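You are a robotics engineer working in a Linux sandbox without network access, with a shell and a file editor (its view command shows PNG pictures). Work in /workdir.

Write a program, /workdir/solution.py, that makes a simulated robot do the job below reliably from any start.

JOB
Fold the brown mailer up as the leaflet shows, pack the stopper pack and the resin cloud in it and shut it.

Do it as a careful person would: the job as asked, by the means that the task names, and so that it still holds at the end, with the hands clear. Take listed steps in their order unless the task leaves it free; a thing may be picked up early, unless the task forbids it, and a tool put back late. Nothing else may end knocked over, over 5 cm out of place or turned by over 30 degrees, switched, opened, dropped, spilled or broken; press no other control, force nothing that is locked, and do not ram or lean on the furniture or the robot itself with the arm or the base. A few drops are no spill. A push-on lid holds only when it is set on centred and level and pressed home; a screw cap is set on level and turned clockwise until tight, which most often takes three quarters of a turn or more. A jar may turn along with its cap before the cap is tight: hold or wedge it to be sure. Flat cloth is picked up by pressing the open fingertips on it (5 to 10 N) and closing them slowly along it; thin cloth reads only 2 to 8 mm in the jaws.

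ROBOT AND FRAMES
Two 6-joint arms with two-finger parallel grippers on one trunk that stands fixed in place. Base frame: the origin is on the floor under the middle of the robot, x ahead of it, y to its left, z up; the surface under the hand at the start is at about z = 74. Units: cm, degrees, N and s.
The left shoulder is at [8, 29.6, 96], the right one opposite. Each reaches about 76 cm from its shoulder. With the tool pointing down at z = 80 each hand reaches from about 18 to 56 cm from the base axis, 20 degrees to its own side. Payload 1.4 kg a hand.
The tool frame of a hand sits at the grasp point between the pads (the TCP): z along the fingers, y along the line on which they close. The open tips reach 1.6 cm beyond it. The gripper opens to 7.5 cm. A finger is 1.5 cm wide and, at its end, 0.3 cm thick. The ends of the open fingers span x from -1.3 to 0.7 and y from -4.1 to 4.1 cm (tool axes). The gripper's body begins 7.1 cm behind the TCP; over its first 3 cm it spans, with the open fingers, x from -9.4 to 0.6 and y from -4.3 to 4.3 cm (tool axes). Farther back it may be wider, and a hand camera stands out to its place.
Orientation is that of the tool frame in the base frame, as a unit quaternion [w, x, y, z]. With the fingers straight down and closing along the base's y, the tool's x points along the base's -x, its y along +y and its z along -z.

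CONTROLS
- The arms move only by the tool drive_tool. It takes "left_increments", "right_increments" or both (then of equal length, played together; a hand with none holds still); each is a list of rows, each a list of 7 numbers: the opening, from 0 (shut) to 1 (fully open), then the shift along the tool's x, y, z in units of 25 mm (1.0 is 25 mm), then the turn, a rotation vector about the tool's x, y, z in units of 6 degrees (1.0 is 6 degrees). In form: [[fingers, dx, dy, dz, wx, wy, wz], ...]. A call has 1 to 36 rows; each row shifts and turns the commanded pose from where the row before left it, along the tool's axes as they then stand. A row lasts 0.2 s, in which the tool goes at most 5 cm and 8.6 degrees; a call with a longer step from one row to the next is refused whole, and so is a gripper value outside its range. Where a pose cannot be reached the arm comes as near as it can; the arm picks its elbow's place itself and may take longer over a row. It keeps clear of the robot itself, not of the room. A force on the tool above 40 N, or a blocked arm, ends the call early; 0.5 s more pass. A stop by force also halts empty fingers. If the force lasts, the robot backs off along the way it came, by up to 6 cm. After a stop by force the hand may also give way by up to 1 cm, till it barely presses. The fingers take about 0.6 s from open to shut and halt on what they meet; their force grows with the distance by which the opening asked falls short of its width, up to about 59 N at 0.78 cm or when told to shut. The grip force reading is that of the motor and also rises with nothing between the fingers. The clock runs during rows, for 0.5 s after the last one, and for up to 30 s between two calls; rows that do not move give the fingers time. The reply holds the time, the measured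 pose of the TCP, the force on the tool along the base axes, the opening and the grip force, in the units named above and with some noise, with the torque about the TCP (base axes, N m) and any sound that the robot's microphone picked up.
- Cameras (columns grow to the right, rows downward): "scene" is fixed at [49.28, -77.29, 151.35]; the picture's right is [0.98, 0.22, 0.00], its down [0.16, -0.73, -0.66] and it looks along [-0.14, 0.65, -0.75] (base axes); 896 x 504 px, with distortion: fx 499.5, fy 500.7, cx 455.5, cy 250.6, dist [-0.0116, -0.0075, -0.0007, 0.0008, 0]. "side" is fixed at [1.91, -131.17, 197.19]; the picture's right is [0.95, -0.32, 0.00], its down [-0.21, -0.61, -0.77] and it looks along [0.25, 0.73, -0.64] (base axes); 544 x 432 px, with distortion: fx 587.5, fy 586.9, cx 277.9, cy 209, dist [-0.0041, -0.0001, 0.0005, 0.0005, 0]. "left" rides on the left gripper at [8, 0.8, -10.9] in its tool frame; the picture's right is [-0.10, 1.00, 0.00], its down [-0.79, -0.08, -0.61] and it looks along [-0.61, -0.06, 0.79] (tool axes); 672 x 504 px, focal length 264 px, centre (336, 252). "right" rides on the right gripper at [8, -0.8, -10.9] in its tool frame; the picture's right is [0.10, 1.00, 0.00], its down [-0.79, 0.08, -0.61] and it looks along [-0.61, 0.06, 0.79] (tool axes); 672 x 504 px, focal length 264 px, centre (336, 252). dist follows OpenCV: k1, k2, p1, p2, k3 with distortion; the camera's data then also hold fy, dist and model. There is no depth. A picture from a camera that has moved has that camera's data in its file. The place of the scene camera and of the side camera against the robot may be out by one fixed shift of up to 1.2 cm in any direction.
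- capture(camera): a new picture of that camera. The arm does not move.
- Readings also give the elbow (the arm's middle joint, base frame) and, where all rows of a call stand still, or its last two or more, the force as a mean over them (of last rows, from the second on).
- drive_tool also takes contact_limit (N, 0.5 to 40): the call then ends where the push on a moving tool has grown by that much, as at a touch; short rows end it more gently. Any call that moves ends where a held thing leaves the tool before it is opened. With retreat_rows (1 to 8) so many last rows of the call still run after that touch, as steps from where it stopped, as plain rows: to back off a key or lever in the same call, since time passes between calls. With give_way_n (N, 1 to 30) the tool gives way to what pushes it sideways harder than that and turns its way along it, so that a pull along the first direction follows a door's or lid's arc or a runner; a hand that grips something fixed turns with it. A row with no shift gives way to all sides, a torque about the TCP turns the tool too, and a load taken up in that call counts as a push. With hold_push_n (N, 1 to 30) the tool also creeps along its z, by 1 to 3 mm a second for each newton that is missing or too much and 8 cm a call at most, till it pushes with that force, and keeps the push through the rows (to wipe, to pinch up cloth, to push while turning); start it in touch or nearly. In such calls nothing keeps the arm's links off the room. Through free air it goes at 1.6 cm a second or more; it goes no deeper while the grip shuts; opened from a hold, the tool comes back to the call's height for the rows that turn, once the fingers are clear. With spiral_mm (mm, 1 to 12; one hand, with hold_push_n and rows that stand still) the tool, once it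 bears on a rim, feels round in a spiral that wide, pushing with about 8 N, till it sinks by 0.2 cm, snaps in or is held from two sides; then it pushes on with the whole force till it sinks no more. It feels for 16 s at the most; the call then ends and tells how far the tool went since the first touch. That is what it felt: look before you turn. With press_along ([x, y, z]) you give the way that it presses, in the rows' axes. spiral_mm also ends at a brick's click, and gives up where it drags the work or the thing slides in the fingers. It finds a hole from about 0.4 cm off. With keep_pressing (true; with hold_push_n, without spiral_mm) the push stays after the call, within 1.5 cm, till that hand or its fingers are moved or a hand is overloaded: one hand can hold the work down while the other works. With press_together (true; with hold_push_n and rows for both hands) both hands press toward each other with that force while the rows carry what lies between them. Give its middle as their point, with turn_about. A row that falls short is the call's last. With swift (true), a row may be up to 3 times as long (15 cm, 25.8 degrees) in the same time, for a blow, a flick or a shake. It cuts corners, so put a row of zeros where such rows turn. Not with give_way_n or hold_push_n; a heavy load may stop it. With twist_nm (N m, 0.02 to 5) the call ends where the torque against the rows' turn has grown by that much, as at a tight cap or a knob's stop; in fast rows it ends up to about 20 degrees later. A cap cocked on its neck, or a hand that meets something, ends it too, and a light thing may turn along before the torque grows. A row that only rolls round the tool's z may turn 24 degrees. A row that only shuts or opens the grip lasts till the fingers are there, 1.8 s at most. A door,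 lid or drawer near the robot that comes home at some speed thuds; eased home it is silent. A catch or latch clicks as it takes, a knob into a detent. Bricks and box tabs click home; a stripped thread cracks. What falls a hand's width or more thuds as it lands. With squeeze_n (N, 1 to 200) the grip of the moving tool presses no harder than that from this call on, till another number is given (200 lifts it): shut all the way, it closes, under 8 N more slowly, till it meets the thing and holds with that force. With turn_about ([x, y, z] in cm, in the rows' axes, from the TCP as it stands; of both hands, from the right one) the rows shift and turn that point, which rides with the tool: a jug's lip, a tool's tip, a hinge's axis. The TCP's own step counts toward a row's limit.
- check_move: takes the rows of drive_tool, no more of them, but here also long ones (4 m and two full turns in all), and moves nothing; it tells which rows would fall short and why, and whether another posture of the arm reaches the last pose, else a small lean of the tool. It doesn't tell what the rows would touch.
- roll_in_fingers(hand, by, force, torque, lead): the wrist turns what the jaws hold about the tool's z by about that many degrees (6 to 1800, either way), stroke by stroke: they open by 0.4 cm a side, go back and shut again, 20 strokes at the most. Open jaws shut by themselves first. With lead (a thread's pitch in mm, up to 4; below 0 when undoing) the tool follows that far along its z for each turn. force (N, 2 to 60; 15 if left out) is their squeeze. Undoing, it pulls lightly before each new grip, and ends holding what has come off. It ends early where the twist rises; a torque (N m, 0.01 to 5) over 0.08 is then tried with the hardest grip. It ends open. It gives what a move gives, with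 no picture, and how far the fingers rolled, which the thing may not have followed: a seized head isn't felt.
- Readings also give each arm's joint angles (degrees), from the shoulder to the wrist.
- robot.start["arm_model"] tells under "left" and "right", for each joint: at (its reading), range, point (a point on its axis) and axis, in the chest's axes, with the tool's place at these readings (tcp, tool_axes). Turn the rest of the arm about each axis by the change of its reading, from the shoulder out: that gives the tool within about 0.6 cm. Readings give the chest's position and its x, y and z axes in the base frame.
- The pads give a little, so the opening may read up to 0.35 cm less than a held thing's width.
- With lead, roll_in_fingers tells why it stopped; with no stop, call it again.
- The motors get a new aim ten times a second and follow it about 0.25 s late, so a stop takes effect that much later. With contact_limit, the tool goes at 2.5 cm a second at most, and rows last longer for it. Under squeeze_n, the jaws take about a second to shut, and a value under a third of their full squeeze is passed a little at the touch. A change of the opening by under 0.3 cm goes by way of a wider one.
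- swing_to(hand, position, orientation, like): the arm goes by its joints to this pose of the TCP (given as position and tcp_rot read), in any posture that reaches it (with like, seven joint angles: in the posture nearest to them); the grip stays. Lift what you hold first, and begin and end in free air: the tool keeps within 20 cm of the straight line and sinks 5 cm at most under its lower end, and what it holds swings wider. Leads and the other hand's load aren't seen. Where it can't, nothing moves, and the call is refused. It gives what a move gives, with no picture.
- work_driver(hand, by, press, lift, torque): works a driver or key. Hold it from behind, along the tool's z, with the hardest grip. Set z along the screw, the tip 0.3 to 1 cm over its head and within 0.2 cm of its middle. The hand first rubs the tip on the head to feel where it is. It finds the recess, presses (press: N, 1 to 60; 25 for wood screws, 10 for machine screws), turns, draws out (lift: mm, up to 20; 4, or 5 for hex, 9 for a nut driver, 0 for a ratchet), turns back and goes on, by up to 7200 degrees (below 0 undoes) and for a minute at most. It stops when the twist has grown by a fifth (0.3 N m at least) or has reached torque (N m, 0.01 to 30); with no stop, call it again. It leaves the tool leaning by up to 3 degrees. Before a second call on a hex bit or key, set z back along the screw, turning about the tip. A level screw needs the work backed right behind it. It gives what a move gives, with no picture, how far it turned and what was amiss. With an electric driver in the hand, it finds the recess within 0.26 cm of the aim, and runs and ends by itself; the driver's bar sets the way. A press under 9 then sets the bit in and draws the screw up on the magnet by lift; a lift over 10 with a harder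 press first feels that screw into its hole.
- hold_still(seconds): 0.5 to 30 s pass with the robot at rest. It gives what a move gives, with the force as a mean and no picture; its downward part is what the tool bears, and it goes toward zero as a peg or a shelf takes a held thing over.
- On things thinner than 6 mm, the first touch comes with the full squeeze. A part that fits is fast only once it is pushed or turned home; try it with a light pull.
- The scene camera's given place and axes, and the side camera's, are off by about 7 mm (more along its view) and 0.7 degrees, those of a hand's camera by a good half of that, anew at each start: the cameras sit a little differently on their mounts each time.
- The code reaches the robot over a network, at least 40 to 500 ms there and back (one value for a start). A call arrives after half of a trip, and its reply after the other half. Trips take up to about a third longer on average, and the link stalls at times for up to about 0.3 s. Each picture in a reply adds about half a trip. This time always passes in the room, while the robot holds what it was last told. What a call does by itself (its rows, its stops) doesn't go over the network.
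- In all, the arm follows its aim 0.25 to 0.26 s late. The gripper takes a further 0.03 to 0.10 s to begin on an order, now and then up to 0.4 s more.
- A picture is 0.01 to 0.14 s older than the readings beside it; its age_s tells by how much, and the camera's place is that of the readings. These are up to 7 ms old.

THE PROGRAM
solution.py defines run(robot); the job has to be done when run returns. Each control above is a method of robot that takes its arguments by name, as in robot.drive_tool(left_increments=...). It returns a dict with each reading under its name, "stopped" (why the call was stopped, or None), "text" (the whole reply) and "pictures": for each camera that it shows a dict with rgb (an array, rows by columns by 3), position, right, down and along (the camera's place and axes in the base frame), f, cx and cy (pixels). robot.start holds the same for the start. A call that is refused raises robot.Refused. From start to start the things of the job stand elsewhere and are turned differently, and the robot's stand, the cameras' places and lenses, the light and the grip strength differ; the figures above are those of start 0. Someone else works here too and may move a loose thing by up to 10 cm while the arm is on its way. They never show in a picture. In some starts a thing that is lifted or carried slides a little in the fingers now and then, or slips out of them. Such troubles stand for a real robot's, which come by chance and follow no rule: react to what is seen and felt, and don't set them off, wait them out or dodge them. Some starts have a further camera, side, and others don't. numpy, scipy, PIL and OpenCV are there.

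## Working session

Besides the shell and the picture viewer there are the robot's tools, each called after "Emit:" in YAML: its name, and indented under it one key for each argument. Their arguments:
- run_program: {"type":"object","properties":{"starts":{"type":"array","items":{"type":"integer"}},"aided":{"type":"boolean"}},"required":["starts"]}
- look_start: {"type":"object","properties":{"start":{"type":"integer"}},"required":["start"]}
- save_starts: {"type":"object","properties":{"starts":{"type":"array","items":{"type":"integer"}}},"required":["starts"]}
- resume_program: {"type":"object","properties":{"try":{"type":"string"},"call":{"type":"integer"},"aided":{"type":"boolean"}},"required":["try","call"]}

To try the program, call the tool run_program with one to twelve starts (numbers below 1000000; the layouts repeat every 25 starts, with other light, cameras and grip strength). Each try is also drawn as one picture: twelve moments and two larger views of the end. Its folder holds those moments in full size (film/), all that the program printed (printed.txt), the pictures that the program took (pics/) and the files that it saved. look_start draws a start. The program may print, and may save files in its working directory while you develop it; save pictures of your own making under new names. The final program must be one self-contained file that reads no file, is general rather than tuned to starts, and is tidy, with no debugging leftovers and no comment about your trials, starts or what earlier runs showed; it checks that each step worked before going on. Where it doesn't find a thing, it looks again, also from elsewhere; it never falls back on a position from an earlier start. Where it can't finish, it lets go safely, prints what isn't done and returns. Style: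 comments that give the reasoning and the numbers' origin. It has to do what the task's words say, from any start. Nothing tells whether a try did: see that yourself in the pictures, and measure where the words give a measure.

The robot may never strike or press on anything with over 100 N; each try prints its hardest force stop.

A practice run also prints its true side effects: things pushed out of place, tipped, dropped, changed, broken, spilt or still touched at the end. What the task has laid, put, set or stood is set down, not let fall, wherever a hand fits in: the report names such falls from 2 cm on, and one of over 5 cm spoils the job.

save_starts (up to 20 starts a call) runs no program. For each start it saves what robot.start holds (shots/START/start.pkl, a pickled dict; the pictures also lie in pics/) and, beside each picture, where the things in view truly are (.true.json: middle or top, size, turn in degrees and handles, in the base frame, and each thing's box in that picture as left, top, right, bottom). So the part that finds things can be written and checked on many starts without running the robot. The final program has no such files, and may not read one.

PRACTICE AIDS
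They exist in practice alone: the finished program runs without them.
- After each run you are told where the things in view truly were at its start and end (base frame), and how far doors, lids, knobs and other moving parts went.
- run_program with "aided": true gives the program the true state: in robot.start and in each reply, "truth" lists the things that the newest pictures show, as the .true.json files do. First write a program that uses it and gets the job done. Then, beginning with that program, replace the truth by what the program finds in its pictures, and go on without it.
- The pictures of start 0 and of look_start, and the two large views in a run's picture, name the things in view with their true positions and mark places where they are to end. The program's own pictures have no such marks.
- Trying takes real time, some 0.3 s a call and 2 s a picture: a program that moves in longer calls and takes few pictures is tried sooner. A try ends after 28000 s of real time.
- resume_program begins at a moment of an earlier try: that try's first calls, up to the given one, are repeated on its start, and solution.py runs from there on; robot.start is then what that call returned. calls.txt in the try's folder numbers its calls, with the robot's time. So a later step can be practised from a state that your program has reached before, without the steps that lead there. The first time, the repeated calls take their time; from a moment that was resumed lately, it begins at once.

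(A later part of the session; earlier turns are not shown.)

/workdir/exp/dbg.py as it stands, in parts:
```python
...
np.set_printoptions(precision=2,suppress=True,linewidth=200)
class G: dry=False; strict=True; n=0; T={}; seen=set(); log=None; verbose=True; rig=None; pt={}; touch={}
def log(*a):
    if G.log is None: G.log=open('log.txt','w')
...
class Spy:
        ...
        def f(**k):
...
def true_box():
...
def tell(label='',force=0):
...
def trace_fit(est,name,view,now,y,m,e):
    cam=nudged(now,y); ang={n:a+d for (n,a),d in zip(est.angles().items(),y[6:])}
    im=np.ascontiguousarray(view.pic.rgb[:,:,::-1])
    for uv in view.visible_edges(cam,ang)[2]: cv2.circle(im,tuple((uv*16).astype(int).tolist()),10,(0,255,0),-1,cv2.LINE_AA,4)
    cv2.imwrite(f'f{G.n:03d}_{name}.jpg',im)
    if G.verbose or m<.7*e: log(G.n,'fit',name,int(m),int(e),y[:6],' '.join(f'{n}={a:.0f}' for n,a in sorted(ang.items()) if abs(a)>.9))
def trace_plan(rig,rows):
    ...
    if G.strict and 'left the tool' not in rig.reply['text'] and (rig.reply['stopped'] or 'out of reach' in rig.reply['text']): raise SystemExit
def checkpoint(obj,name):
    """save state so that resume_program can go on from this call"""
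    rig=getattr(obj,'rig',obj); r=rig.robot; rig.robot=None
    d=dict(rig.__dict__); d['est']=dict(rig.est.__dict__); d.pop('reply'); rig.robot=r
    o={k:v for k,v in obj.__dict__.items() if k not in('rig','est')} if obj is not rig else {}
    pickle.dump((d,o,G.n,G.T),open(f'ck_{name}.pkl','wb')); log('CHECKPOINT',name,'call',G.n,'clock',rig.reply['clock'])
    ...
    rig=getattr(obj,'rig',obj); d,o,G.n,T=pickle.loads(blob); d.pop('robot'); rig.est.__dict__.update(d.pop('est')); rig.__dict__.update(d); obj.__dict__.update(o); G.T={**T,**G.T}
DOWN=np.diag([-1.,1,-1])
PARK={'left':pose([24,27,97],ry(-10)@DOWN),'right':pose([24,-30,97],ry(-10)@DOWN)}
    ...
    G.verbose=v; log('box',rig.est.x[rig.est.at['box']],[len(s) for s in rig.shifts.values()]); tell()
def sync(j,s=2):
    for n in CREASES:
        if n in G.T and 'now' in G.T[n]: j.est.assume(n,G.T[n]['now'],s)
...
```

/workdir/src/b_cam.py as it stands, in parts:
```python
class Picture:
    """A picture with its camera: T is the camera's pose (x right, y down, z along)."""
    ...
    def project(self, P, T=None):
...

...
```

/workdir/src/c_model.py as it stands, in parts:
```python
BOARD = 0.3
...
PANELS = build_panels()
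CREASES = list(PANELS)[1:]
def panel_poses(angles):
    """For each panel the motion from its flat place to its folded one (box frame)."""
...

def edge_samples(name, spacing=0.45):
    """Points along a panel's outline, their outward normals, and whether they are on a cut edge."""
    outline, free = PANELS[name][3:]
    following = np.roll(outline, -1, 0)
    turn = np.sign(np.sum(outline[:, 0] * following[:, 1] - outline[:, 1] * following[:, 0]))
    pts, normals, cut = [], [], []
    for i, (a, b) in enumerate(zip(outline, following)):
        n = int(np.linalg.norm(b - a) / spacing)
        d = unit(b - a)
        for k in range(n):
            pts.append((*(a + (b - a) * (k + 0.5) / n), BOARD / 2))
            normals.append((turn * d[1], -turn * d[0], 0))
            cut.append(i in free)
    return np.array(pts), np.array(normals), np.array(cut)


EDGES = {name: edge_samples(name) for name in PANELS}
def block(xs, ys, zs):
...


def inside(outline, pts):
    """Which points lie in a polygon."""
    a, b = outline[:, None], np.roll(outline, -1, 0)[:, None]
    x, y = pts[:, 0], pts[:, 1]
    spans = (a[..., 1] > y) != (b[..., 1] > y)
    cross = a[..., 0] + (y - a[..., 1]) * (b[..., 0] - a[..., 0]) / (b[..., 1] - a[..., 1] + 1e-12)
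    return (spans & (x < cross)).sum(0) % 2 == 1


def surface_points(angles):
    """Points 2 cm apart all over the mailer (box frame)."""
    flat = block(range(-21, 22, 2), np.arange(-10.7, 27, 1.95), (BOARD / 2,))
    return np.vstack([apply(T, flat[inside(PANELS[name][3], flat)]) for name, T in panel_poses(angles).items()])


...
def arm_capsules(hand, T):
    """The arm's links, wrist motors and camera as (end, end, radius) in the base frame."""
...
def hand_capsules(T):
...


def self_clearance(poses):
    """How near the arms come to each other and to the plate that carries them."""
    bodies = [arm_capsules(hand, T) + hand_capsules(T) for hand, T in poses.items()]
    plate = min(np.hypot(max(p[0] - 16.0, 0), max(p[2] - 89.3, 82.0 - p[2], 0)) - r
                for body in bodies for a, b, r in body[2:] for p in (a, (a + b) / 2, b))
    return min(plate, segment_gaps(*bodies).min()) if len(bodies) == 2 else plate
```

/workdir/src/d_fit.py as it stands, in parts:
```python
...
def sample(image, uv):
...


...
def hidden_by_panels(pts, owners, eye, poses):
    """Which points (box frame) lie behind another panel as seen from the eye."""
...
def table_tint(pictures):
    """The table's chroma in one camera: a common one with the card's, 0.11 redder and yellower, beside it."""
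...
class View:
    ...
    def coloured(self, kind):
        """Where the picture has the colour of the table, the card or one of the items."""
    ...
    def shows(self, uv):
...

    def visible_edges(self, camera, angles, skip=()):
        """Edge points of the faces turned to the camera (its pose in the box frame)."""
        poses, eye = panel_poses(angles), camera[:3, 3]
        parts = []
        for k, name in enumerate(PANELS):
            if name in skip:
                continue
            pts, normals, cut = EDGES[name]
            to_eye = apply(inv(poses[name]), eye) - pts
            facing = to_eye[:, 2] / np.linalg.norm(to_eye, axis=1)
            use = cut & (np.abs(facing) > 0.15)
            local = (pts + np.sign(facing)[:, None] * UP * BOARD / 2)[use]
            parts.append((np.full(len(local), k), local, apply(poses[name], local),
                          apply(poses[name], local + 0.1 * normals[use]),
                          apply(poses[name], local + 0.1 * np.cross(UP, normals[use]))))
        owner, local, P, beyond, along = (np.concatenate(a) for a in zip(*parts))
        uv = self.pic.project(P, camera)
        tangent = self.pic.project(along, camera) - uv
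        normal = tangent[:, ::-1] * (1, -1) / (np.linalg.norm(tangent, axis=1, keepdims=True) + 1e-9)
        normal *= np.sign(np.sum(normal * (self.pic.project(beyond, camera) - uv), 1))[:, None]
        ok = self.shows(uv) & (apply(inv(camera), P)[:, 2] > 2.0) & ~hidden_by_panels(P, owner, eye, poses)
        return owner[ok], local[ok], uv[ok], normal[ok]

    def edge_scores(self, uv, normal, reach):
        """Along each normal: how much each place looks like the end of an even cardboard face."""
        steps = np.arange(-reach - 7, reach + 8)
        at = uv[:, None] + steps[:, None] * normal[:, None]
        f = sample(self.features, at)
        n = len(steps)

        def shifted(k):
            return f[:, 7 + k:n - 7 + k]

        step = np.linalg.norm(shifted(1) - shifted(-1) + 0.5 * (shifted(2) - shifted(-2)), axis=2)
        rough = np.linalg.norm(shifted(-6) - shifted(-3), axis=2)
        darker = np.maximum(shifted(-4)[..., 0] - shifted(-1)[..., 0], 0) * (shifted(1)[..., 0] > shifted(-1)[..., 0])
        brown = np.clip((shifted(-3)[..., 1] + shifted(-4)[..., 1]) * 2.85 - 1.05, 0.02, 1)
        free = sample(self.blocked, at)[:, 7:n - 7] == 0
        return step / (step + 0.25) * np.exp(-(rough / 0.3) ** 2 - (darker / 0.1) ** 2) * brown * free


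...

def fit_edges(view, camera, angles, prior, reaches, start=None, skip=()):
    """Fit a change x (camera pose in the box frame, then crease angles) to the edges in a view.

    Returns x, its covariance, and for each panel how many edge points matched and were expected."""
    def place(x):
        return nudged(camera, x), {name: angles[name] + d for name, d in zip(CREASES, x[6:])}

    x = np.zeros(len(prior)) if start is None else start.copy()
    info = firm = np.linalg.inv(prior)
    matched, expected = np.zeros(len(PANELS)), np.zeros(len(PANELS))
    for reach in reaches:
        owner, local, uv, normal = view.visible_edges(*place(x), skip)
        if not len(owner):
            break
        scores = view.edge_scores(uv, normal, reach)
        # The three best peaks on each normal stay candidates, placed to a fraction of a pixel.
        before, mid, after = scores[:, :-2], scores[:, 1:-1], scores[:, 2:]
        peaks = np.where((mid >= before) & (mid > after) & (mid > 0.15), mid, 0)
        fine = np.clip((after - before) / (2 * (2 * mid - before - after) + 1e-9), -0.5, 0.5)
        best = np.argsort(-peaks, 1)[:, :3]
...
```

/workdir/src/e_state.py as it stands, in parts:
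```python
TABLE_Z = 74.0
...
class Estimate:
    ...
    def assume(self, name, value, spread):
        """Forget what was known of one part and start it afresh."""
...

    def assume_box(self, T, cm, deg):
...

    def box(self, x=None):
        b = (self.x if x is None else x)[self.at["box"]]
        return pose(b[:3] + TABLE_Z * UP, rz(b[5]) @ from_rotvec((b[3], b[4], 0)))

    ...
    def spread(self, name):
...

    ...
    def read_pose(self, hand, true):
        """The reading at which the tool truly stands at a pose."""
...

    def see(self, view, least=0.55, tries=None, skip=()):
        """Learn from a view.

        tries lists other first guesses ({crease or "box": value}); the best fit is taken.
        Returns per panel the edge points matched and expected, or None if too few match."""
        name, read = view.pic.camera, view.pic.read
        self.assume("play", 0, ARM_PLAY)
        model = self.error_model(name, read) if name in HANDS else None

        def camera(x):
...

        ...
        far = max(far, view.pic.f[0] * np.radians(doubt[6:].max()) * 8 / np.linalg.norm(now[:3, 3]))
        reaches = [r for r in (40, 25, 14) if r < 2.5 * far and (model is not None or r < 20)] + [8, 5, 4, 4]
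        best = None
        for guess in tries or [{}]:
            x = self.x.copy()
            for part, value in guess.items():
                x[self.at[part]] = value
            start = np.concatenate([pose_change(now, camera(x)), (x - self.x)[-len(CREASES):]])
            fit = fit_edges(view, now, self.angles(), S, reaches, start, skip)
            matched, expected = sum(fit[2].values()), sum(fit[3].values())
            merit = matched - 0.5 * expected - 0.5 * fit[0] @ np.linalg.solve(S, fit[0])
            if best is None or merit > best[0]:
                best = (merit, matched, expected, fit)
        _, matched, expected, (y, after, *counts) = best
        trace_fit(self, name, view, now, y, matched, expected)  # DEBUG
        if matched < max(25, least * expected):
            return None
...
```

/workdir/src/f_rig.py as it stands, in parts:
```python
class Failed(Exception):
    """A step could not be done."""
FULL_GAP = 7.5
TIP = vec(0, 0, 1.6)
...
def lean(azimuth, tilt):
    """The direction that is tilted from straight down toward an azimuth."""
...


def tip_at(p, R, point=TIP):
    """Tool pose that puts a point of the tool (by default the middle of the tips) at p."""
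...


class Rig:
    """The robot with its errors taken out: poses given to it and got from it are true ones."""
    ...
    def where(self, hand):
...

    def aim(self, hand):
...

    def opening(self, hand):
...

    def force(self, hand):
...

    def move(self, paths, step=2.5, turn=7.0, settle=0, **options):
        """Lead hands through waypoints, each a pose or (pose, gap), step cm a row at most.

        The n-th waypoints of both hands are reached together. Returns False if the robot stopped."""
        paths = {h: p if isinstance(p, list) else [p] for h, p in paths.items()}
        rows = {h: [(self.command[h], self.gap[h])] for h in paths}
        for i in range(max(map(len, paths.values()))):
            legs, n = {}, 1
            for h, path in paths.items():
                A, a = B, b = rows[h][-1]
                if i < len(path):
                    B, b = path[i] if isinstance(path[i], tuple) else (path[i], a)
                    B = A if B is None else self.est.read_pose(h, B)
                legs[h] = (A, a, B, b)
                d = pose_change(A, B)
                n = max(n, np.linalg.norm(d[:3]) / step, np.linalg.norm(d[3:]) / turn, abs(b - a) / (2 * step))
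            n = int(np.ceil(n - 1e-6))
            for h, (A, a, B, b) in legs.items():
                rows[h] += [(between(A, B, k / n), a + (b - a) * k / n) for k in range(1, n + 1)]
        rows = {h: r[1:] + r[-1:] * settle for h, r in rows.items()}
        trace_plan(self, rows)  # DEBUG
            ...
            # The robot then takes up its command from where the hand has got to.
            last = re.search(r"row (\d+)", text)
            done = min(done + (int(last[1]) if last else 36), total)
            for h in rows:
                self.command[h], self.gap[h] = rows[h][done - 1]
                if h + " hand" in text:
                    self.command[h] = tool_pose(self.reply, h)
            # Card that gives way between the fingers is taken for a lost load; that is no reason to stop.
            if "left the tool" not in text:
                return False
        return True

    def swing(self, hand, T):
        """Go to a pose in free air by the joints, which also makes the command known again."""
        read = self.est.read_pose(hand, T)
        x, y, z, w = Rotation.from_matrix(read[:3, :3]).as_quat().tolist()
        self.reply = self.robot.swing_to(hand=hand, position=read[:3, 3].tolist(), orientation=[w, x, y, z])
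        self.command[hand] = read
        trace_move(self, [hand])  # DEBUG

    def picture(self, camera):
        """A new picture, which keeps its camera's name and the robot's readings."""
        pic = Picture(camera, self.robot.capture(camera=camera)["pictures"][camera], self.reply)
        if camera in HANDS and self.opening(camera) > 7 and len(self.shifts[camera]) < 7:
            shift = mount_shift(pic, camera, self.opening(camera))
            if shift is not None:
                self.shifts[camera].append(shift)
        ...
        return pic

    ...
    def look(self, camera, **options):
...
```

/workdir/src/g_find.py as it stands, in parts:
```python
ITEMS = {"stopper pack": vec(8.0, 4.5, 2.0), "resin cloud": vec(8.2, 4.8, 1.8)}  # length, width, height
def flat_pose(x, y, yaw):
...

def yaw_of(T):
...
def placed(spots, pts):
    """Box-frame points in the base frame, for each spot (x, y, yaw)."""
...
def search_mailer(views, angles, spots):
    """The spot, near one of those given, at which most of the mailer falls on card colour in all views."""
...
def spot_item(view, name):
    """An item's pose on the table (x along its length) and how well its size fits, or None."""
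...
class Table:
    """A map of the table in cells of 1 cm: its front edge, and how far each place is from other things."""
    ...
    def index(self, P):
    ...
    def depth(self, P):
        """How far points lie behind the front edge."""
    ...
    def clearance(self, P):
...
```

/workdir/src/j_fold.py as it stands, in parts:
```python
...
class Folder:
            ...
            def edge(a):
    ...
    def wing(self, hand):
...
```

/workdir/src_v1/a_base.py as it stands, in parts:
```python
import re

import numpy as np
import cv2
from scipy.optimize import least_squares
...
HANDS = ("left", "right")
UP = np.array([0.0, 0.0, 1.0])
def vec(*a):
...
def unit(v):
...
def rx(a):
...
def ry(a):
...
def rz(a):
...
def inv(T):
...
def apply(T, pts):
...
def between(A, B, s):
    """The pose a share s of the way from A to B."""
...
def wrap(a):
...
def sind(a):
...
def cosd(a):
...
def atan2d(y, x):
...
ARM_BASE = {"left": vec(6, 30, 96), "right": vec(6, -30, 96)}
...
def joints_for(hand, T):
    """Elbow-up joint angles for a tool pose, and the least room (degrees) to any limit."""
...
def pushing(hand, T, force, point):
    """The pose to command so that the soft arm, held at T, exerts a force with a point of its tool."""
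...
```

```bash
cd /workdir && mv src/j_fold.py exp/old_fold.py && python3 - <<'EOF'
s=open('src/a_base.py').read()
s=s.replace("import re\n","import re\nfrom itertools import product\nfrom typing import NamedTuple\n")
open('src/a_base.py','w').write(s)
s=open('src/c_model.py').read()
a=s.index('def inside('); b=s.index('def surface_points'); ins=s[a:b]; s=s[:a]+s[b:]
s=s.replace('def edge_samples(',ins+'def edge_samples(')
s=s.replace('''their outward normals, and whether they are on a cut edge."""''','''their outward normals, and the panel beyond (-1 at a cut edge)."""''')
s=s.replace('''    return np.array(pts), np.array(normals), np.array(cut)
''','''    pts, normals, cut = np.array(pts), np.array(normals), np.array(cut)
    covers = np.array([inside(panel[3], pts + 0.2 * normals) for panel in PANELS.values()])
    use = cut | covers.any(0)
    return pts[use], normals[use], np.where(cut, -1, covers.argmax(0))[use]
''')
s=s.replace('''    plate = min(np.hypot(max(p[0] - 16.0, 0), max(p[2] - 89.3, 82.0 - p[2], 0)) - r
                for body in bodies for a, b, r in body[2:] for p in (a, (a + b) / 2, b))
''','''    pts, radii = spheres([capsule for body in bodies for capsule in body[2:]])
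    plate = (np.linalg.norm(pts - np.clip(pts, *PLATE), axis=1) - radii).min()
''').replace('''def self_clearance(''','''def spheres(capsules):
    a, b, r = (np.array(c) for c in zip(*capsules))
    return np.vstack([a, (a + b) / 2, b]), np.tile(r, 3)


PLATE = vec(-5, -38, 82), vec(16, 38, 89.3)  # opposite corners


def self_clearance(''')
open('src/c_model.py','w').write(s)
s=open('src/d_fit.py').read()
a=s.index('    def visible_edges'); b=s.index('    def edge_scores')
s=s[:a]+'''    def visible_edges(self, camera, angles):
        """Points on the cut edges and outline folds that a camera (its pose in the box frame) sees."""
        poses, eye = panel_poses(angles), camera[:3, 3]
        eyes = np.array([apply(inv(T), eye) for T in poses.values()])
        parts = []
        for k, name in enumerate(PANELS):
            pts, normals, beyond = EDGES[name]
            facing = (eyes[k] - pts)[:, 2] / np.linalg.norm(eyes[k] - pts, axis=1)
            use = ((beyond < 0) | (eyes[beyond, 2] * facing < 0)) & (np.abs(facing) > 0.15)
            local, out = (pts + np.sign(facing)[:, None] * UP * BOARD / 2)[use], normals[use]
            parts.append((np.full(len(local), k), local,
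                          *(apply(poses[name], local + d) for d in (0, -0.45 * out, 0.1 * np.cross(UP, out)))))
        owner, local, P, within, along = (np.concatenate(a) for a in zip(*parts))
        uv = self.pic.project(P, camera)
        tangent = self.pic.project(along, camera) - uv
        normal = tangent[:, ::-1] * (1, -1) / (np.linalg.norm(tangent, axis=1, keepdims=True) + 1e-9)
        normal *= np.sign(np.sum(normal * (uv - self.pic.project(within, camera)), 1))[:, None]
        ok = self.shows(uv) & (apply(inv(camera), P)[:, 2] > 2.0)
        ok &= ~hidden_by_panels(P, owner, eye, poses) & ~hidden_by_panels(within, owner, eye, poses)
        return owner[ok], local[ok], uv[ok], normal[ok]

'''+s[b:]
s=s.replace(", start=None, skip=()):",", start):").replace("view.visible_edges(*place(x), skip)","view.visible_edges(*place(x))").replace("    x = np.zeros(len(prior)) if start is None else start.copy()\n","    x = start\n")
open('src/d_fit.py','w').write(s)
s=open('src/e_state.py').read()
s=s.replace(", tries=None, skip=()",", tries=None").replace("reaches, start, skip)","reaches, start)")
s=s.replace('''    def box(self''','''    def loosen(self, name, spread):
        """Allow for one part having moved."""
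        s = self.at[name]
        self.P[s, s] += np.diag(np.atleast_1d(spread) ** 2.0)

    def box(self''')
open('src/e_state.py','w').write(s)
s=open('src/f_rig.py').read()
s=s.replace(" Returns False if the robot stopped.","").replace('''            if "left the tool" not in text:
                return False
        return True
''','''            if "left the tool" not in text:
                raise Failed("a move ended early: " + str(self.reply["stopped"] or "out of reach"))
''')
a=s.index('    def swing('); b=s.index('    def picture(')
s=s[:a]+'''    def wait(self, seconds):
        for part in np.diff(np.linspace(0, seconds, int(np.ceil(seconds / 30)) + 1)):
            self.reply = self.robot.hold_still(seconds=float(part))

'''+s[b:]
s=s.replace("B, b = path[i] if isinstance(path[i], tuple) else (path[i], a)\n                    B = A if B is None else self.est.read_pose(h, B)","B, b = path[i] if isinstance(path[i], tuple) else (path[i], None)\n                    B, b = A if B is None else self.est.read_pose(h, B), a if b is None else b")
open('src/f_rig.py','w').write(s)
EOF
cat > src/h_paths.py <<'EOF'


SIDE = {"left": -1, "right": 1}
OTHER = {"left": "right", "right": "left"}
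LETTER = {"left": "L", "right": "R"}
CORNER = vec(0.5, 0, 1.6)  # the corner of the tips that is lowest when the tool leans over its camera


class Stop(NamedTuple):
    """A waypoint of the right hand in the box frame: the tool's point at p, pressing down (N)."""

    p: np.ndarray
    R: np.ndarray
    gap: float = 0.0
    point: np.ndarray = TIP
    press: float = 0.0

    def shifted(self, *by):
        return self._replace(p=np.add(self.p, by))

    def backed(self, by):
        return self.shifted(*-by * self.R[:, 2])

    def opened(self, gap):
        return self._replace(gap=gap)

    def pressing(self, press):
        return self._replace(press=press)

    def folded(self, panel, **angles):
        """Carried along with a panel as the creases turn by these angles."""
        T = panel_poses(angles)[panel]
        return self._replace(p=apply(T, self.p), R=T[:3, :3] @ self.R)

    def pose(self, hand, box):
        """The pose to command, mirrored for the left hand."""
        s = SIDE[hand]
        T = box @ np.diag((s, 1, 1, 1)) @ tip_at(self.p, self.R, self.point) @ np.diag((1, s, 1, 1))
        return pushing(hand, T, -self.press * UP, self.point * (1, s, 1)) if self.press else T


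def on(panel, u, v, z=0.0, **angles):
    """Where a point of the flat blank gets to when it is folded."""
    return apply(panel_poses(angles)[panel], (u, v, z))


def finger(side, gap):
    """The tip of the finger on one side of the tool's y."""
    return TIP + (0, side * max(gap, BOARD) / 2, 0)


def inward(turn, tilt, roll=0):
    """The tool tilted toward the box, its tail turned and its camera rolled toward the front."""
    return facing(lean(180 - turn, tilt), lean(-turn, 90)) @ rz(roll)


def forward(tilt):
    """The tool tilted toward the lid, closing along the box."""
    return facing(lean(90, tilt), (0, -1, 0))


STAND_OFF = Stop(vec(17, -3, 13), inward(10, 50), FULL_GAP)  # clear of an unfolded wing
HOLD_DOWN = Stop(vec(19, -3, 0.2), facing(lean(150, 30), (1, 0, 0)), 0, CORNER, 12)


class Prise:
    """One fingertip stands inside a wall's crease, the other catches its edge, and the hand rocks over."""

    def __init__(self, wall, angle):
        # The back wall's own edge is taken up by the lid, so its ear's edge is used.
        self.way, self.u, width = (-1, 3.0, 6.25) if wall == "front" else (1, 10.0, 5.9)
        self.gap = min(FULL_GAP, width * cosd(angle) + 1.4)
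        self.v = self.way * (5.65 + width * cosd(angle) - self.gap)
        self.height = width * sind(angle)
        # Leaning 3.5 degrees puts the outer tip on the table while the inner one is on the board.
        self.down = self.at(-3.5, 0)

    def at(self, angle, closed, press=0):
        gap = self.gap - closed
        p = vec(self.u, self.v, 0.25 - 0.3 * sind(max(angle, 0)))
        return Stop(p, rx(self.way * angle) @ inward(0, 0), gap, finger(self.way, gap), press)

    def standing(self, closed):
        """Pressing on both tips alike."""
        s = self.at(-3.5, closed)
        return Stop(s.p + s.R @ (TIP - s.point), s.R, s.gap, TIP, 14)

    def rocking(self, by):
        return [self.at(a, 0.6, 21).opened(5.0) for a in np.linspace(0, by, 8)]

    def lookout(self):
        return Stop(vec(self.u + 3, 6 * self.way, 8), inward(10, 15), FULL_GAP)


def front_grip(angle=90, tilt=40, gap=0):
    """The jaws on the front wall, the outer finger lying against it."""
    upright = Stop(vec(4.8, -5.15 + max(gap - BOARD, 0) / 2, 4.3), inward(0, tilt), gap)
    return upright.folded("front", front=angle - 90)


def front_scoop(angle, gap):
    """The outer finger under the low front wall; the hand cannot lean further than for 45 degrees."""
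    return front_grip(45, 20, gap).shifted(*on("front", 0, -11.4, front=angle) - on("front", 0, -11.4, front=45))


def back_grip(angle, gap=0, out=0):
    """The jaws on a back ear. Bending the ear a little keeps the wrist off the table and in range."""
    bent = np.interp(angle, (30, 60, 90, 146), (27, 8, 0, -20))
    flat = Stop(vec(10.9 + out, 8.8 + 0.4 * out, BOARD / 2), facing(lean(213, 90), (0, -1, 0)), gap)
    return flat.folded("back_earR", back=angle, back_earR=bent)


def ear_push(wall, angle):
    """The shut tips behind an ear; low on the back ear, so as to pass under the wing."""
    if wall == "front":
        return Stop(on("front_earR", 11.8, -8.0, -0.45, front=90, front_earR=angle), inward(0, 43))
    p = on("back_earR", 11.9, 6.3, -0.45, back=85, back_earR=angle)
    p[2] = np.interp(angle, (30, 80, 150), (1.6, 1.4, 0.75))
    return Stop(p, inward(np.interp(angle, (0, 150), (20, 38)), 56, 90))


def side_stroke(total, tilt=45, gap=None):
    """The inner fingertip 1.6 cm from the inner wall's end, with the side folded this far in all.

    Without a gap given, the other finger stands just outside the outer wall."""
    def way(a):
        return vec(cosd(a), 0, sind(a))

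    outer, top = min(total, 90), min(total, np.interp(total, (230, 260), (180, 165)))
    end = vec(8.84, -1, BOARD / 2) + 6.3 * way(outer) + 0.67 * way(top) + 6.2 * way(total)
    p = end - 1.6 * way(max(total, 45)) + 0.15 * way(max(total, 45) - 90)
    if gap is None:
        gap = min((9.05 - p[0]) / cosd(tilt), FULL_GAP)
    return Stop(p, ry(tilt) @ forward(28), gap, TIP + (0, gap / 2, 0))


SIDE_SCOOP = [side_stroke(9, 45, 0).shifted(*d) for d in ((4.5, 0, 1.5), (3, 0, 0), (-0.3, 0, 0))]
SIDE_UP = [side_stroke(a, 45, gap) for a, gap in ((25, 0), (35, 0), (45, 0), (55, 0), (67, 3), (78, 6), (90, FULL_GAP))]
SIDE_OVER = ([side_stroke(a, 45, FULL_GAP) for a in (110, 130, 150)]
             + [side_stroke(*a) for a in ((170, 40), (190, 25), (205, 13), (225, 4), (240, 0), (255, 0))])


def side_pinch(z, roll=0, gap=0):
    """The jaws astride the doubled side wall."""
    return Stop(vec(8.5, -1, z), ry(roll) @ forward(28), gap)


def wing_grip(angle, gap=0):
    """The jaws on a wing. Past 80 degrees the outer finger alone pushes on, and the lid gives way."""
    give = np.interp(angle, (90, 110, 140, 178), (0, 0.4, 1.3, 2.4))
    p = on("wingR", 11.0, 15.9, back=87, wingR=angle) + (0, give, 0)
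    return Stop(p, rx(-3) @ inward(min(angle, 80), 60), gap, finger(-1, gap))


WING_PUSH = [wing_grip(a, gap) for a, gap in ((85, 0.8), (92, 1.5), (100, 2.2))] + [
    wing_grip(a, 2.6) for a in np.linspace(110, 178, 6)]


def wing_pinch(u, v, gap):
    """One finger behind the lid, the other at (u, v) before the wing."""
    return Stop(vec(u, v, 13), rx(-2) @ inward(0, 58), gap, finger(1, gap))


def tuck_grip(angle, gap=0, press=0):
    """The jaws on the tuck flap of the upright lid; pressing down keeps the box from tipping."""
    wrist = np.interp(angle, (3, 80, 130), (3, 80, 65))
    return Stop(on("tuck", 0, 24.8, back=88, lid=2, tuck=angle), rx(wrist) @ inward(0, 42), gap, finger(-1, gap), press)


def lid_fork(lid, tuck, wrist, press=4, wider=0):
    """The jaws astride the lid's front corner, one tip on the tuck flap and the other on the lid."""
    hinge, corner = (on("lid", 0, v, back=89, lid=lid) for v in (11.45, 21.43))
    p = on("tuck", 0, 25.0, back=89, lid=lid, tuck=tuck)
    R, up = rx(wrist) @ inward(0, 45), rx(wrist) @ UP
    on_lid = corner + (hinge - corner) * np.clip((p - corner) @ up / ((hinge - corner) @ up), 0, 1)
    gap = min((p - on_lid) @ R[:, 1] + wider, FULL_GAP)
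    return Stop(p, R, gap, finger(1, gap), press)


def lid_press(lid, wrist=10, press=3):
    """The rear fingertip on the lid, the other one out before the front wall."""
    return Stop(on("lid", 0, 18.0, back=89, lid=lid), rx(wrist) @ inward(0, 45), 5, finger(-1, 5), press)


def together(hand, stops, other=None):
    """Pairs of waypoints for a working hand and the one that holds the box meanwhile."""
    return [{hand: s, OTHER[hand]: other} if other else {hand: s} for s in stops]


def prise_work():
    return (together("left", [front_scoop(20, 3).backed(3), Prise("back", 0).at(50, 0.6, 21)], HOLD_DOWN)
            + together("left", [Prise("front", 0).at(46, 0.6, 21), Prise("back", 0).down, front_grip(90, 20)]))


def front_work():
    return together("left", [front_grip(a, 20) for a in (143, 90)])


def back_work():
    return together("left", [back_grip(146), back_grip(22, out=5), back_grip(22), front_grip(84, 20)], HOLD_DOWN)


def side_work(hand):
    ears = [ear_push(wall, a) for wall in ("back", "front") for a in (-28, 150)]
    return together(hand, ears + SIDE_SCOOP[:2] + SIDE_UP[2::2] + SIDE_OVER[2::2] + [STAND_OFF], front_grip())


def wing_work(hand):
    stops = [wing_grip(0).backed(6), wing_grip(80), WING_PUSH[-1], wing_pinch(14, 2.7, 6), wing_pinch(4.4, 5, 1)]
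    return together(hand, stops + [STAND_OFF], front_grip())


def lid_work(hand):
    return together(hand, [tuck_grip(80, 0, 9), tuck_grip(-10).shifted(0, 0, 4.5), lid_fork(60, 120, 30), lid_press(92)])
EOF
cat > src/i_bench.py <<'EOF'


DOWN = facing(-UP, (-1, 0, 0))
PARK = {h: pose((24, -28 * SIDE[h], 97), ry(-10) @ DOWN) for h in HANDS}
SPOTS = block(range(36, 56, 2), range(-8, 28, 2), range(-105, -34, 5))  # where the mailer may be worked on
AMPLE = 18  # degrees of room in the joints beyond which more is no better


class Bench:
    """Knows where things are on the table and where the arms have room to work."""

    def __init__(self, rig):
        self.rig, self.est = rig, rig.est
        self.table = None
        self.items = {}

    def park(self, *hands):
        self.rig.move({h: (PARK[h], FULL_GAP) for h in hands or HANDS}, 4, 8, squeeze_n=200)

    def look_around(self, height=107):
        """Pictures from all cameras, the hands looking ahead, outward and down in turn."""
        pictures = []
        for x, y, z, turn, tilt in ((31, 19, height, -8, 28), (26, 24, 98, 45, 15), (24, 28, 97, 0, 10)):
            self.rig.move({h: (pose((x, -y * s, z), rz(-turn * s) @ ry(-tilt) @ DOWN), FULL_GAP)
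                           for h, s in SIDE.items()}, 4, 8)
            pictures += [self.rig.picture(camera) for camera in ("scene", *HANDS)]
        return pictures

    def survey(self):
        """Find the blank, learn the arms' and cameras' errors from it, then find the items and map the table."""
        rig = self.rig
        self.park()
        pictures = [Picture("scene", rig.robot.start["pictures"]["scene"], rig.robot.start)]
        for height in (107, 101, 96):
            pictures += self.look_around(height)
            rig.tints = {c: table_tint([p for p in pictures if p.camera == c]) for c in ("scene", *HANDS)}
            views = [rig.view(p) for p in pictures]
            everywhere = block(range(22, 66, 4), range(-30, 52, 4), range(-180, 180, 15))
            self.est.assume_box(search_mailer(views, {}, everywhere), 2, 4)
            if any([self.est.see(rig.view(p)) for p in pictures[-3:-2] + pictures[-8:-6]]):
                break
        else:
            raise Failed("the mailer was not found")
        for hand in HANDS:
            pictures += self.calibrate(hand)
        views = [rig.view(p) for p in pictures]
        for name in ITEMS:
            self.find_item(name, views)
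        self.table = Table(views, np.vstack([apply(self.est.box(), surface_points({})), self.item_points()]))
        trace_survey(self, pictures)  # DEBUG

    def calibrate(self, hand):
        """Look at the blank from close by with the wrist turned every way."""
        s, pictures = SIDE[hand], []
        for offset, tilt, sway, roll in (((0, 6, 14), 25, 0, 0), ((-6, 10, 8), 10, 15, 70), ((6, 4, 8), 35, -20, -60),
                                         ((0, 12, 8), 15, -10, -30), ((0, 0, 7), 40, 10, 30)):
            p = self.est.box()[:3, 3] + vec(*offset) * (1, -s, 1)
            way = rz(atan2d(*(p - ARM_BASE[hand])[1::-1]))
            for nearer in range(0, 21, 2):
                T = tip_at(p - 0.7 * nearer * way[:, 0], way @ ry(-tilt - nearer) @ rx(s * sway) @ rz(s * roll) @ DOWN)
                if self.room({hand: T, OTHER[hand]: PARK[OTHER[hand]]}) > 10:
                    self.rig.move({hand: T}, 4, 8)
                    pictures.append(self.rig.picture(hand))
                    if not self.est.see(self.rig.view(pictures[-1])):
                        self.relocate(hand)
                    break
        self.park(hand)
        return pictures

    def find_item(self, name, views=None):
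        """Take the item's place from the views that agree best; look round again while none shows it."""
        for height in (107, 101, 96, None):
            found = [f for f in (spot_item(view, name) for view in views or []) if f]
            if found:
                middle = np.median([T[:3, 3] for T, _ in found], 0)
                self.items[name] = min(found, key=lambda f: np.linalg.norm(f[0][:3, 3] - middle) + 5 * f[1])[0]
                return
            if height:
                self.park()
                views = [self.rig.view(p) for p in self.look_around(height)]
        raise Failed(f"the {name} was not found")

    def item_points(self, but=None):
        outline = block((-3.5, -1.2, 1.2, 3.5), (-1.8, 0, 1.8), (1,))
        return np.vstack([vec(0, 0, 0)] + [apply(T, outline) for name, T in self.items.items() if name != but])

    def relocate(self, camera, tries=None):
        """Find the mailer anew, up to 12 cm from where it was."""
        rig, B = self.rig, self.est.box()
        pictures = {c: rig.picture(c) for c in ("scene", *HANDS)}
        near = block(range(-12, 13, 3), range(-12, 13, 3), range(-45, 46, 15)) + (B[0, 3], B[1, 3], yaw_of(B))
        self.est.assume_box(search_mailer([rig.view(p) for p in pictures.values()], self.est.angles(), near), 1.5, 6)
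        tell("relocate")  # DEBUG
        if not any([self.est.see(rig.view(pictures[c]), tries=tries) for c in ("scene", camera)]):
            raise Failed("the mailer does not look as expected")

    def inspect(self, camera, moved=0.4, **creases):
        """Measure the mailer's place, and the given creases starting from each of their likely angles."""
        self.est.loosen("box", (moved, moved, 0, 0, 0, 4 * moved))
        for name, angles in creases.items():
            self.est.assume(name, angles[0], max(np.ptp(angles) / 2, 4))
        tries = [dict(zip(creases, angles)) for angles in product(*creases.values())]
        if not self.rig.look(camera, tries=tries):
            self.relocate(camera, tries)
        trace_state(self, creases)  # DEBUG
        return self.est.angles()

    def room(self, poses, enough=-np.inf):
        """The least margin of some poses: degrees in the joints, or four times the cm to anything."""
        least = min(joints_for(h, T)[1] for h, T in poses.items())
        if least > enough:
            least = min(least, 4 * self_clearance(poses))
        if least > enough and self.table:
            pts, radii = spheres([c for h, T in poses.items() for c in arm_capsules(h, T)[3:] + hand_capsules(T)])
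            least = min(least, 4 * (self.table.clearance(pts) - radii).min() + 4)
        return least

    def best_spot(self, work):
        """Where to put the mailer for some work, its margin there, and how much that gains on staying."""
        B, table = self.est.box(), self.table
        spots = np.vstack([(B[0, 3], B[1, 3], yaw_of(B)), SPOTS])
        cost = 0.2 * np.linalg.norm(spots[:, :2] - spots[0, :2], axis=1) + 0.05 * np.abs(wrap(spots[:, 2] - spots[0, 2]))
        # The floor's middle, and whatever is pressed on, has to be well on the table.
        pressed = [s.p for stops in work for s in stops.values() if s.press] + [(0, 0, 0)]
        limit = np.min([np.full(len(spots), AMPLE), 3 * table.depth(spots) - 9,
                        4 * table.depth(placed(spots, pressed)).min(1), 4 * self.elbow_room(spots)], 0)
        merits = np.full(len(spots), -np.inf)
        for i in [0, *np.argsort(cost - limit)]:
            enough, least = merits.max() + cost[i], limit[i]
            for stops in work:
                if least > enough:
                    least = min(least, self.room({h: s.pose(h, flat_pose(*spots[i])) for h, s in stops.items()}, enough))
            merits[i] = least - cost[i] if least > enough else merits[i]
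        best = merits.argmax()
        log("spot", spots[0].round(), "->", spots[best].round(), round(merits[best] + cost[best]), round(merits[0]))  # DEBUG
        return flat_pose(*spots[best]), merits[best] + cost[best], merits[best] - merits[0]

    def elbow_room(self, spots):
        """How far the mailer would be from other things at each spot."""
        own, table = surface_points(self.est.angles()), self.table
        free = np.ones(table.SHAPE, np.uint8)
        free[table.index(self.item_points())] = 0
        distance = np.minimum(table.distance, cv2.distanceTransform(free, cv2.DIST_L2, 5) + 1)
        return distance[table.index(placed(spots, own))].min(1)

    def fingertip(self, hand, p, press=0):
        """A pose, as upright as the reach allows, with the shut tips at p (base frame)."""
        way = atan2d(*(p - ARM_BASE[hand])[1::-1])
        for tilt in range(10, 57, 2):
            T = tip_at(p, facing(lean(way, tilt), lean(way + 180, 90)), CORNER)
            if joints_for(hand, T)[1] > 15:
                break
        return pushing(hand, T, -press * UP, CORNER)

    def bear_down(self, poses, force):
        """Go to poses meant to press with a force, and on until it is felt. Returns each hand's further drop."""
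        drop = dict.fromkeys(poses, 0.0)
        for _ in range(5):
            self.rig.move({h: pose(-drop[h] * UP) @ T for h, T in poses.items()}, 0.35)
            # The reading is good to some 4 N, and the arm gives about 1 cm under 20 N.
            lack = {h: force - self.rig.force(h)[2] for h in poses}
            off = [h for h in poses if not -8 < lack[h] < 0.3 * force]
            if not off:
                break
            for h in off:
                drop[h] += np.clip(lack[h] / 22, -0.4, 0.35)
        return drop

    def slide(self, work):
        """Shift and turn the flat blank with two fingertips until there is room for some work."""
        rig = self.rig
        for _ in range(8):
            goal, _, gain = self.best_spot(work)
            if gain < 5:
                return
            B = self.est.box()
            turn = wrap(yaw_of(goal) - yaw_of(B))
            share = 1 / max(np.ceil(abs(turn) / 50), 1)
            turn, shift = share * turn, share * (goal[:3, 3] - B[:3, 3])
            across = atan2d(*(B[:3, 3] + shift / 2)[1::-1])

            def at(hand, s, z=0.2, press=0):
                arm = rz((s - 0.5) * turn + across) @ vec(0, -9.3 * SIDE[hand], 0)
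                return self.fingertip(hand, B[:3, 3] + s * shift + arm + z * UP, press)

            rig.move({h: (at(h, 0, 7), 0) for h in HANDS}, 4)
            self.inspect("left")
            if np.linalg.norm(self.est.box()[:3, 3] - B[:3, 3]) > 1:
                continue
            rig.move({h: at(h, 0, 1.2) for h in HANDS})
            drop = self.bear_down({h: at(h, 0, press=9) for h in HANDS}, 9)
            # The hands trail by about 1 cm, so they are led that much further.
            end = 1 + 1.0 / max(np.hypot(np.linalg.norm(shift), np.radians(turn) * 9.3), 2)
            rig.move({h: [at(h, s, 0.2 - drop[h], 9) for s in np.linspace(0, end, 7)] for h in HANDS}, 1.2)
            rig.move({h: [at(h, 1, 2), at(h, 1, 9)] for h in HANDS}, 2)
            self.est.assume_box(pose(B[:3, 3] + shift, rz(turn) @ B[:3, :3]), 1.2, 6)
            self.inspect("left")
            self.inspect("right", 0.1)
EOF
cat > src/j_items.py <<'EOF'


PAD = vec(0, 0, 0.8)  # the middle of the pads' contact with a low item
PACKING_TILT = 35  # passes over the front wall with the gripper's body still clear of the lid


def item_grip(name, end, tilt):
    """The tool's pose in an item's frame: closing across it, leaning toward one of its ends."""
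    return tip_at((0, 0, ITEMS[name][2] - 0.6), rz(end) @ ry(-tilt) @ DOWN, PAD)


def slot(side):
    """An item's pose in the box, rolled a little so that the outer finger clears the side wall."""
    return pose((3.3 * side, 0.2, BOARD + 0.4), ry(-11 * side) @ rz(90))


class Packer:
    """Handles the two items."""

    def __init__(self, bench):
        self.bench, self.rig, self.est = bench, bench.rig, bench.est
        self.free_slots = [-1, 1]

    def reach(self, hand, T):
        """The margin at a pose and on the way in to it."""
        return min(self.bench.room({hand: T @ pose(-back * UP)}) for back in (0, 9))

    def glance(self, hand, name):
        """Look at an item from close by; True if it is where it was taken to be."""
        was = self.bench.items[name]
        found = spot_item(self.rig.view(self.rig.picture(hand)), name)
        trace_item(name, found)  # DEBUG
        if found is None:
            self.rig.move({hand: pose(5 * UP) @ self.rig.aim(hand)})
            self.bench.find_item(name)
            return False
        turn = wrap(2 * (yaw_of(found[0]) - yaw_of(was))) / 2
        self.bench.items[name] = flat_pose(*found[0][:2, 3], yaw_of(was) + turn)
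        return np.linalg.norm(found[0][:3, 3] - was[:3, 3]) < 1.2 and abs(turn) < 10

    def draw_near(self, name):
        """Pull an item that no grip reaches toward the nearer shoulder with a fingertip."""
        bench, rig = self.bench, self.rig
        hand = min(HANDS, key=lambda h: np.linalg.norm(bench.items[name][:3, 3] - ARM_BASE[h]))

        def at(shift, z, press=0):
            return bench.fingertip(hand, bench.items[name][:3, 3] + shift + (ITEMS[name][2] + z) * UP, press)

        rig.move({hand: (at(0, 1) @ pose(-10 * UP), FULL_GAP)}, 4)
        if self.glance(hand, name):
            shift = 11 * unit((ARM_BASE[hand] - bench.items[name][:3, 3]) * (1, 1, 0))
            rig.move({hand: [(None, 0), at(0, 1.2)]})
            drop = bench.bear_down({hand: at(0, 0, 6)}, 6)[hand]
            rig.move({hand: [at(s * shift, -drop, 6) for s in (0.3, 0.6, 1)] + [at(shift, 8)]}, 1.2)
            bench.items[name] = pose(shift) @ bench.items[name]

    def holds(self, hand, name):
        return abs(self.rig.opening(hand) - ITEMS[name][1] + 0.2) < 0.8

    def transfer(self, hand, name, grip, goal, height):
        """Take an item, carry it at a height and set it down at a pose. False if it did not get there."""
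        bench, rig = self.bench, self.rig
        bench.park(OTHER[hand])
        rig.move({hand: (bench.items[name] @ grip @ pose(-9 * UP), FULL_GAP)}, 4, 8)
        if not self.glance(hand, name):
            return False
        taken, put = bench.items[name] @ grip, goal @ grip
        rig.move({hand: taken @ pose(-3 * UP)}, 2)
        rig.move({hand: taken}, 0.8)
        rig.move({hand: (None, 0)}, settle=4, squeeze_n=20)
        for path, step in (([pose(height * UP) @ taken], 2), ([pose(height * UP) @ put], 2.5),
                           ([pose(2 * UP) @ put], 1.2), ([put], 0.5)):
            if self.holds(hand, name):
                rig.move({hand: path}, step)
        arrived = self.holds(hand, name)
        rig.move({hand: (None, max(rig.opening(hand), ITEMS[name][1]) + 0.8)}, settle=2, squeeze_n=200)
        rig.move({hand: pose(9 * UP) @ rig.aim(hand)}, 1.5)
        if arrived:
            bench.items[name] = goal
        return arrived

    def set_aside(self, name, zone):
        """Put an item clear of a zone (points), where it can later be taken for packing."""
        bench, table = self.bench, self.bench.table
        busy = np.vstack([zone, bench.item_points(name)])[:, :2]
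        places = block(range(14, 68, 2), range(-46, 62, 2), (TABLE_Z,))
        apart = np.linalg.norm(places[:, None, :2] - busy, axis=2).min(1)
        merit = np.min([apart - 5, table.clearance(places) - 5, 2 * table.depth(places) - 9, 0 * apart + 5], 0)
        places = places[np.argsort(0.05 * np.linalg.norm(places - bench.items[name][:3, 3], axis=1) - merit)]
        for _ in range(7):
            margin, hand, end, tilt = self.best_grip(name, (PACKING_TILT, 20, 5, 50))
            if margin < 6:
                self.draw_near(name)
                continue
            grip = item_grip(name, end, tilt)
            goals = (flat_pose(*p[:2], atan2d(*(p - ARM_BASE[hand])[1::-1]) - end) for p in places)
            goal = next((T for T in goals if self.reach(hand, T @ grip) > 8
                         and self.reach(hand, T @ item_grip(name, end, PACKING_TILT)) > 8), None)
            if goal is not None and self.transfer(hand, name, grip, goal, 3.5):
                self.rig.move({hand: (goal @ grip @ pose(-10 * UP), FULL_GAP)})
                self.glance(hand, name)
                if np.linalg.norm(bench.items[name][:3, 3] - goal[:3, 3]) < 3:
                    return bench.park(hand)
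        raise Failed(f"the {name} could not be moved")

    def best_grip(self, name, tilts):
        """Margin, hand, end and tilt of the grip with most room; earlier tilts win when there is enough."""
        item = self.bench.items[name]
        options = [(min(self.reach(hand, item @ item_grip(name, end, tilt)), AMPLE), hand, end, tilt)
                   for hand in sorted(HANDS, key=lambda h: np.linalg.norm(item[:3, 3] - ARM_BASE[h]))
                   for tilt in tilts for end in (0, 180)]
        log("grip", name, max(options, key=lambda option: option[0]))  # DEBUG
        return max(options, key=lambda option: option[0])

    def clear_away(self):
        """Move the items off the blank and out of where it and the hands will sweep."""
        bench = self.bench
        items, bench.items = bench.items, {}
        stations = [self.est.box()] + [bench.best_spot(work)[0] for work in
                                       (prise_work(), back_work(), side_work("right"), side_work("left"))]
        bench.items = items
        blank = surface_points({})[::2]
        zone = np.vstack([apply(between(A, B, s), blank) for A, B in zip(stations, stations[1:3]) for s in (0, 0.3, 0.6, 1)]
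                         + [apply(B, block(range(-28, 29, 4), (-6, 0, 6), (0,))) for B in stations[2:]])
        for name in ITEMS:
            in_the_way = np.linalg.norm((zone - items[name][:3, 3])[:, :2], axis=1).min() < 6
            if in_the_way or self.best_grip(name, (PACKING_TILT,))[0] < 8:
                self.set_aside(name, zone)

    def in_box(self, hand, name):
        """Look into the box: most of the item has to show on its floor."""
        rig = self.rig
        rig.move({hand: (Stop(vec(2, -2.5, 17), forward(PACKING_TILT)).pose(hand, self.est.box()), FULL_GAP)})
        self.bench.inspect(hand, 0.8)
        view = rig.view(rig.picture(hand))
        floor = block(np.arange(-7.5, 7.6, 0.25), np.arange(-4.5, 4.9, 0.25), (2,))
        area = sample(view.coloured(name).astype(np.float32), view.pic.project(apply(self.est.box(), floor))).sum() / 16
        log("in box", name, area)  # DEBUG
        return area > 8

    def pack(self, name):
        bench = self.bench
        for _ in range(7):
            margin, hand, end, tilt = self.best_grip(name, (PACKING_TILT,))
            if margin < 4:
                self.set_aside(name, apply(self.est.box(), block(range(-18, 19, 3), range(-12, 31, 3), (0,))))
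                continue
            bench.park(OTHER[hand])
            if not self.in_box(hand, name):
                side = max(self.free_slots, key=lambda s: s * SIDE[hand])
                goal = self.est.box() @ slot(side) @ pose(R=rz(-end))
                self.transfer(hand, name, item_grip(name, end, tilt), goal, 9)
                if not self.in_box(hand, name):
                    continue
                self.free_slots.remove(side)
            del bench.items[name]
            return bench.park(hand)
        raise Failed(f"the {name} could not be put in")
EOF
python3 - <<'EOF'
s=open('/workdir/exp/dbg.py').read()
a=s.index("DOWN=np.diag"); b=s.index("def sync(")
s=s[:a]+'''def trace_survey(b,pics):
    tb=b.table; im=np.dstack([np.clip(tb.distance*12+60,0,255)*(tb.distance>0)]*3).astype(np.uint8); im[abs(tb.depth(tb.cells))<.6]=(0,0,255)
    im[tb.index(np.vstack([apply(b.est.box(),surface_points({})),b.item_points()]))]=(0,120,0); cv2.imwrite('map.png',im[::-1,::-1])
    log('SURVEY edge',tb.azimuth,tb.edge,[len(s) for s in b.rig.shifts.values()],*[v.round(2) for v in b.rig.tints.values()]); trace_state(b,{})
    for n,T in b.items.items(): trace_item(n,(T,0))
def trace_item(n,f):
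    t=G.T.get(n)
    if f is None: return log(G.n,'item',n,'none',t and t['centre'])
    log(G.n,'item',n,f[0][:2,3].round(1),round(f[1],2),*(('err',f[0][:2,3]-t['centre'][:2],round((yaw_of(f[0])-t['yaw']+90)%180-90)) if t else ()))
def trace_state(b,creases):
    A=b.est.angles(); B=b.est.box(); s=f"{G.n} STATE {B[0,3]:.1f} {B[1,3]:.1f} {yaw_of(B):.0f}"
    if 'brown mailer' in G.T:
        D=inv(true_box())@B; s+=f" err {D[0,3]:.1f} {D[1,3]:.1f} {yaw_of(D):.0f}"+(f" tilt {G.T['brown mailer'].get('tilt')}" if G.T['brown mailer'].get('tilt') else '')
    for n in CREASES:
        t=G.T.get(n,{}).get('now')
        if n in creases or (n in G.seen and t is not None and abs(t-A[n])>6): s+=f" {n}:{A[n]:.0f}~{b.est.spread(n)[0]:.0f}"+(f"({t:.0f}{'' if n in G.seen else '?'})" if t is not None else '')
    log(s,'m',G.match)
'''+s[b:]
s=s.replace("    if G.verbose or m<.7*e: log(","    G.match=f'{int(m)}/{int(e)}'\n    if m<.6*e: log(").replace("y[:6],' '.join(f'{n}={a:.0f}' for n,a in sorted(ang.items()) if abs(a)>.9))","y[:6].round(1))")
s=s.replace("class G: dry=False; strict=True;","class G: dry=False; strict=False; match='';").replace("verbose=True; rig","verbose=False; rig")
a=s.index("def checkpoint("); b=s.index("def trace_survey")
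s=s[:a]+'''def checkpoint(b,name):
    """save state so that resume_program can go on from this call"""
    d=dict(b.rig.__dict__); d['est']=dict(b.est.__dict__); d.pop('reply'); d.pop('robot')
    pickle.dump((d,(b.table and b.table.__dict__,b.items),G.n,G.T),open(f'ck_{name}.pkl','wb')); log('CHECKPOINT',name,'call',G.n,'clock',b.rig.reply['clock'])
def restore(b,blob):
    d,(t,b.items),G.n,T=pickle.loads(blob); b.est.__dict__.update(d.pop('est')); b.rig.__dict__.update(d); G.T={**T,**G.T}
    b.table=Table.__new__(Table); b.table.__dict__.update(t)
'''+s[b:]
open('/workdir/exp/dbg.py','w').write(s)
EOF
cat > exp/e1.py <<'EOF'
def run(robot):
    b=Bench(Rig(Spy(robot))); p=Packer(b)
    b.survey(); checkpoint(b,'survey')
    p.clear_away(); checkpoint(b,'clear')
    b.slide(prise_work()); b.park(); checkpoint(b,'slide')
EOF
./mk exp/e1.py
```

```text
(no output)
```

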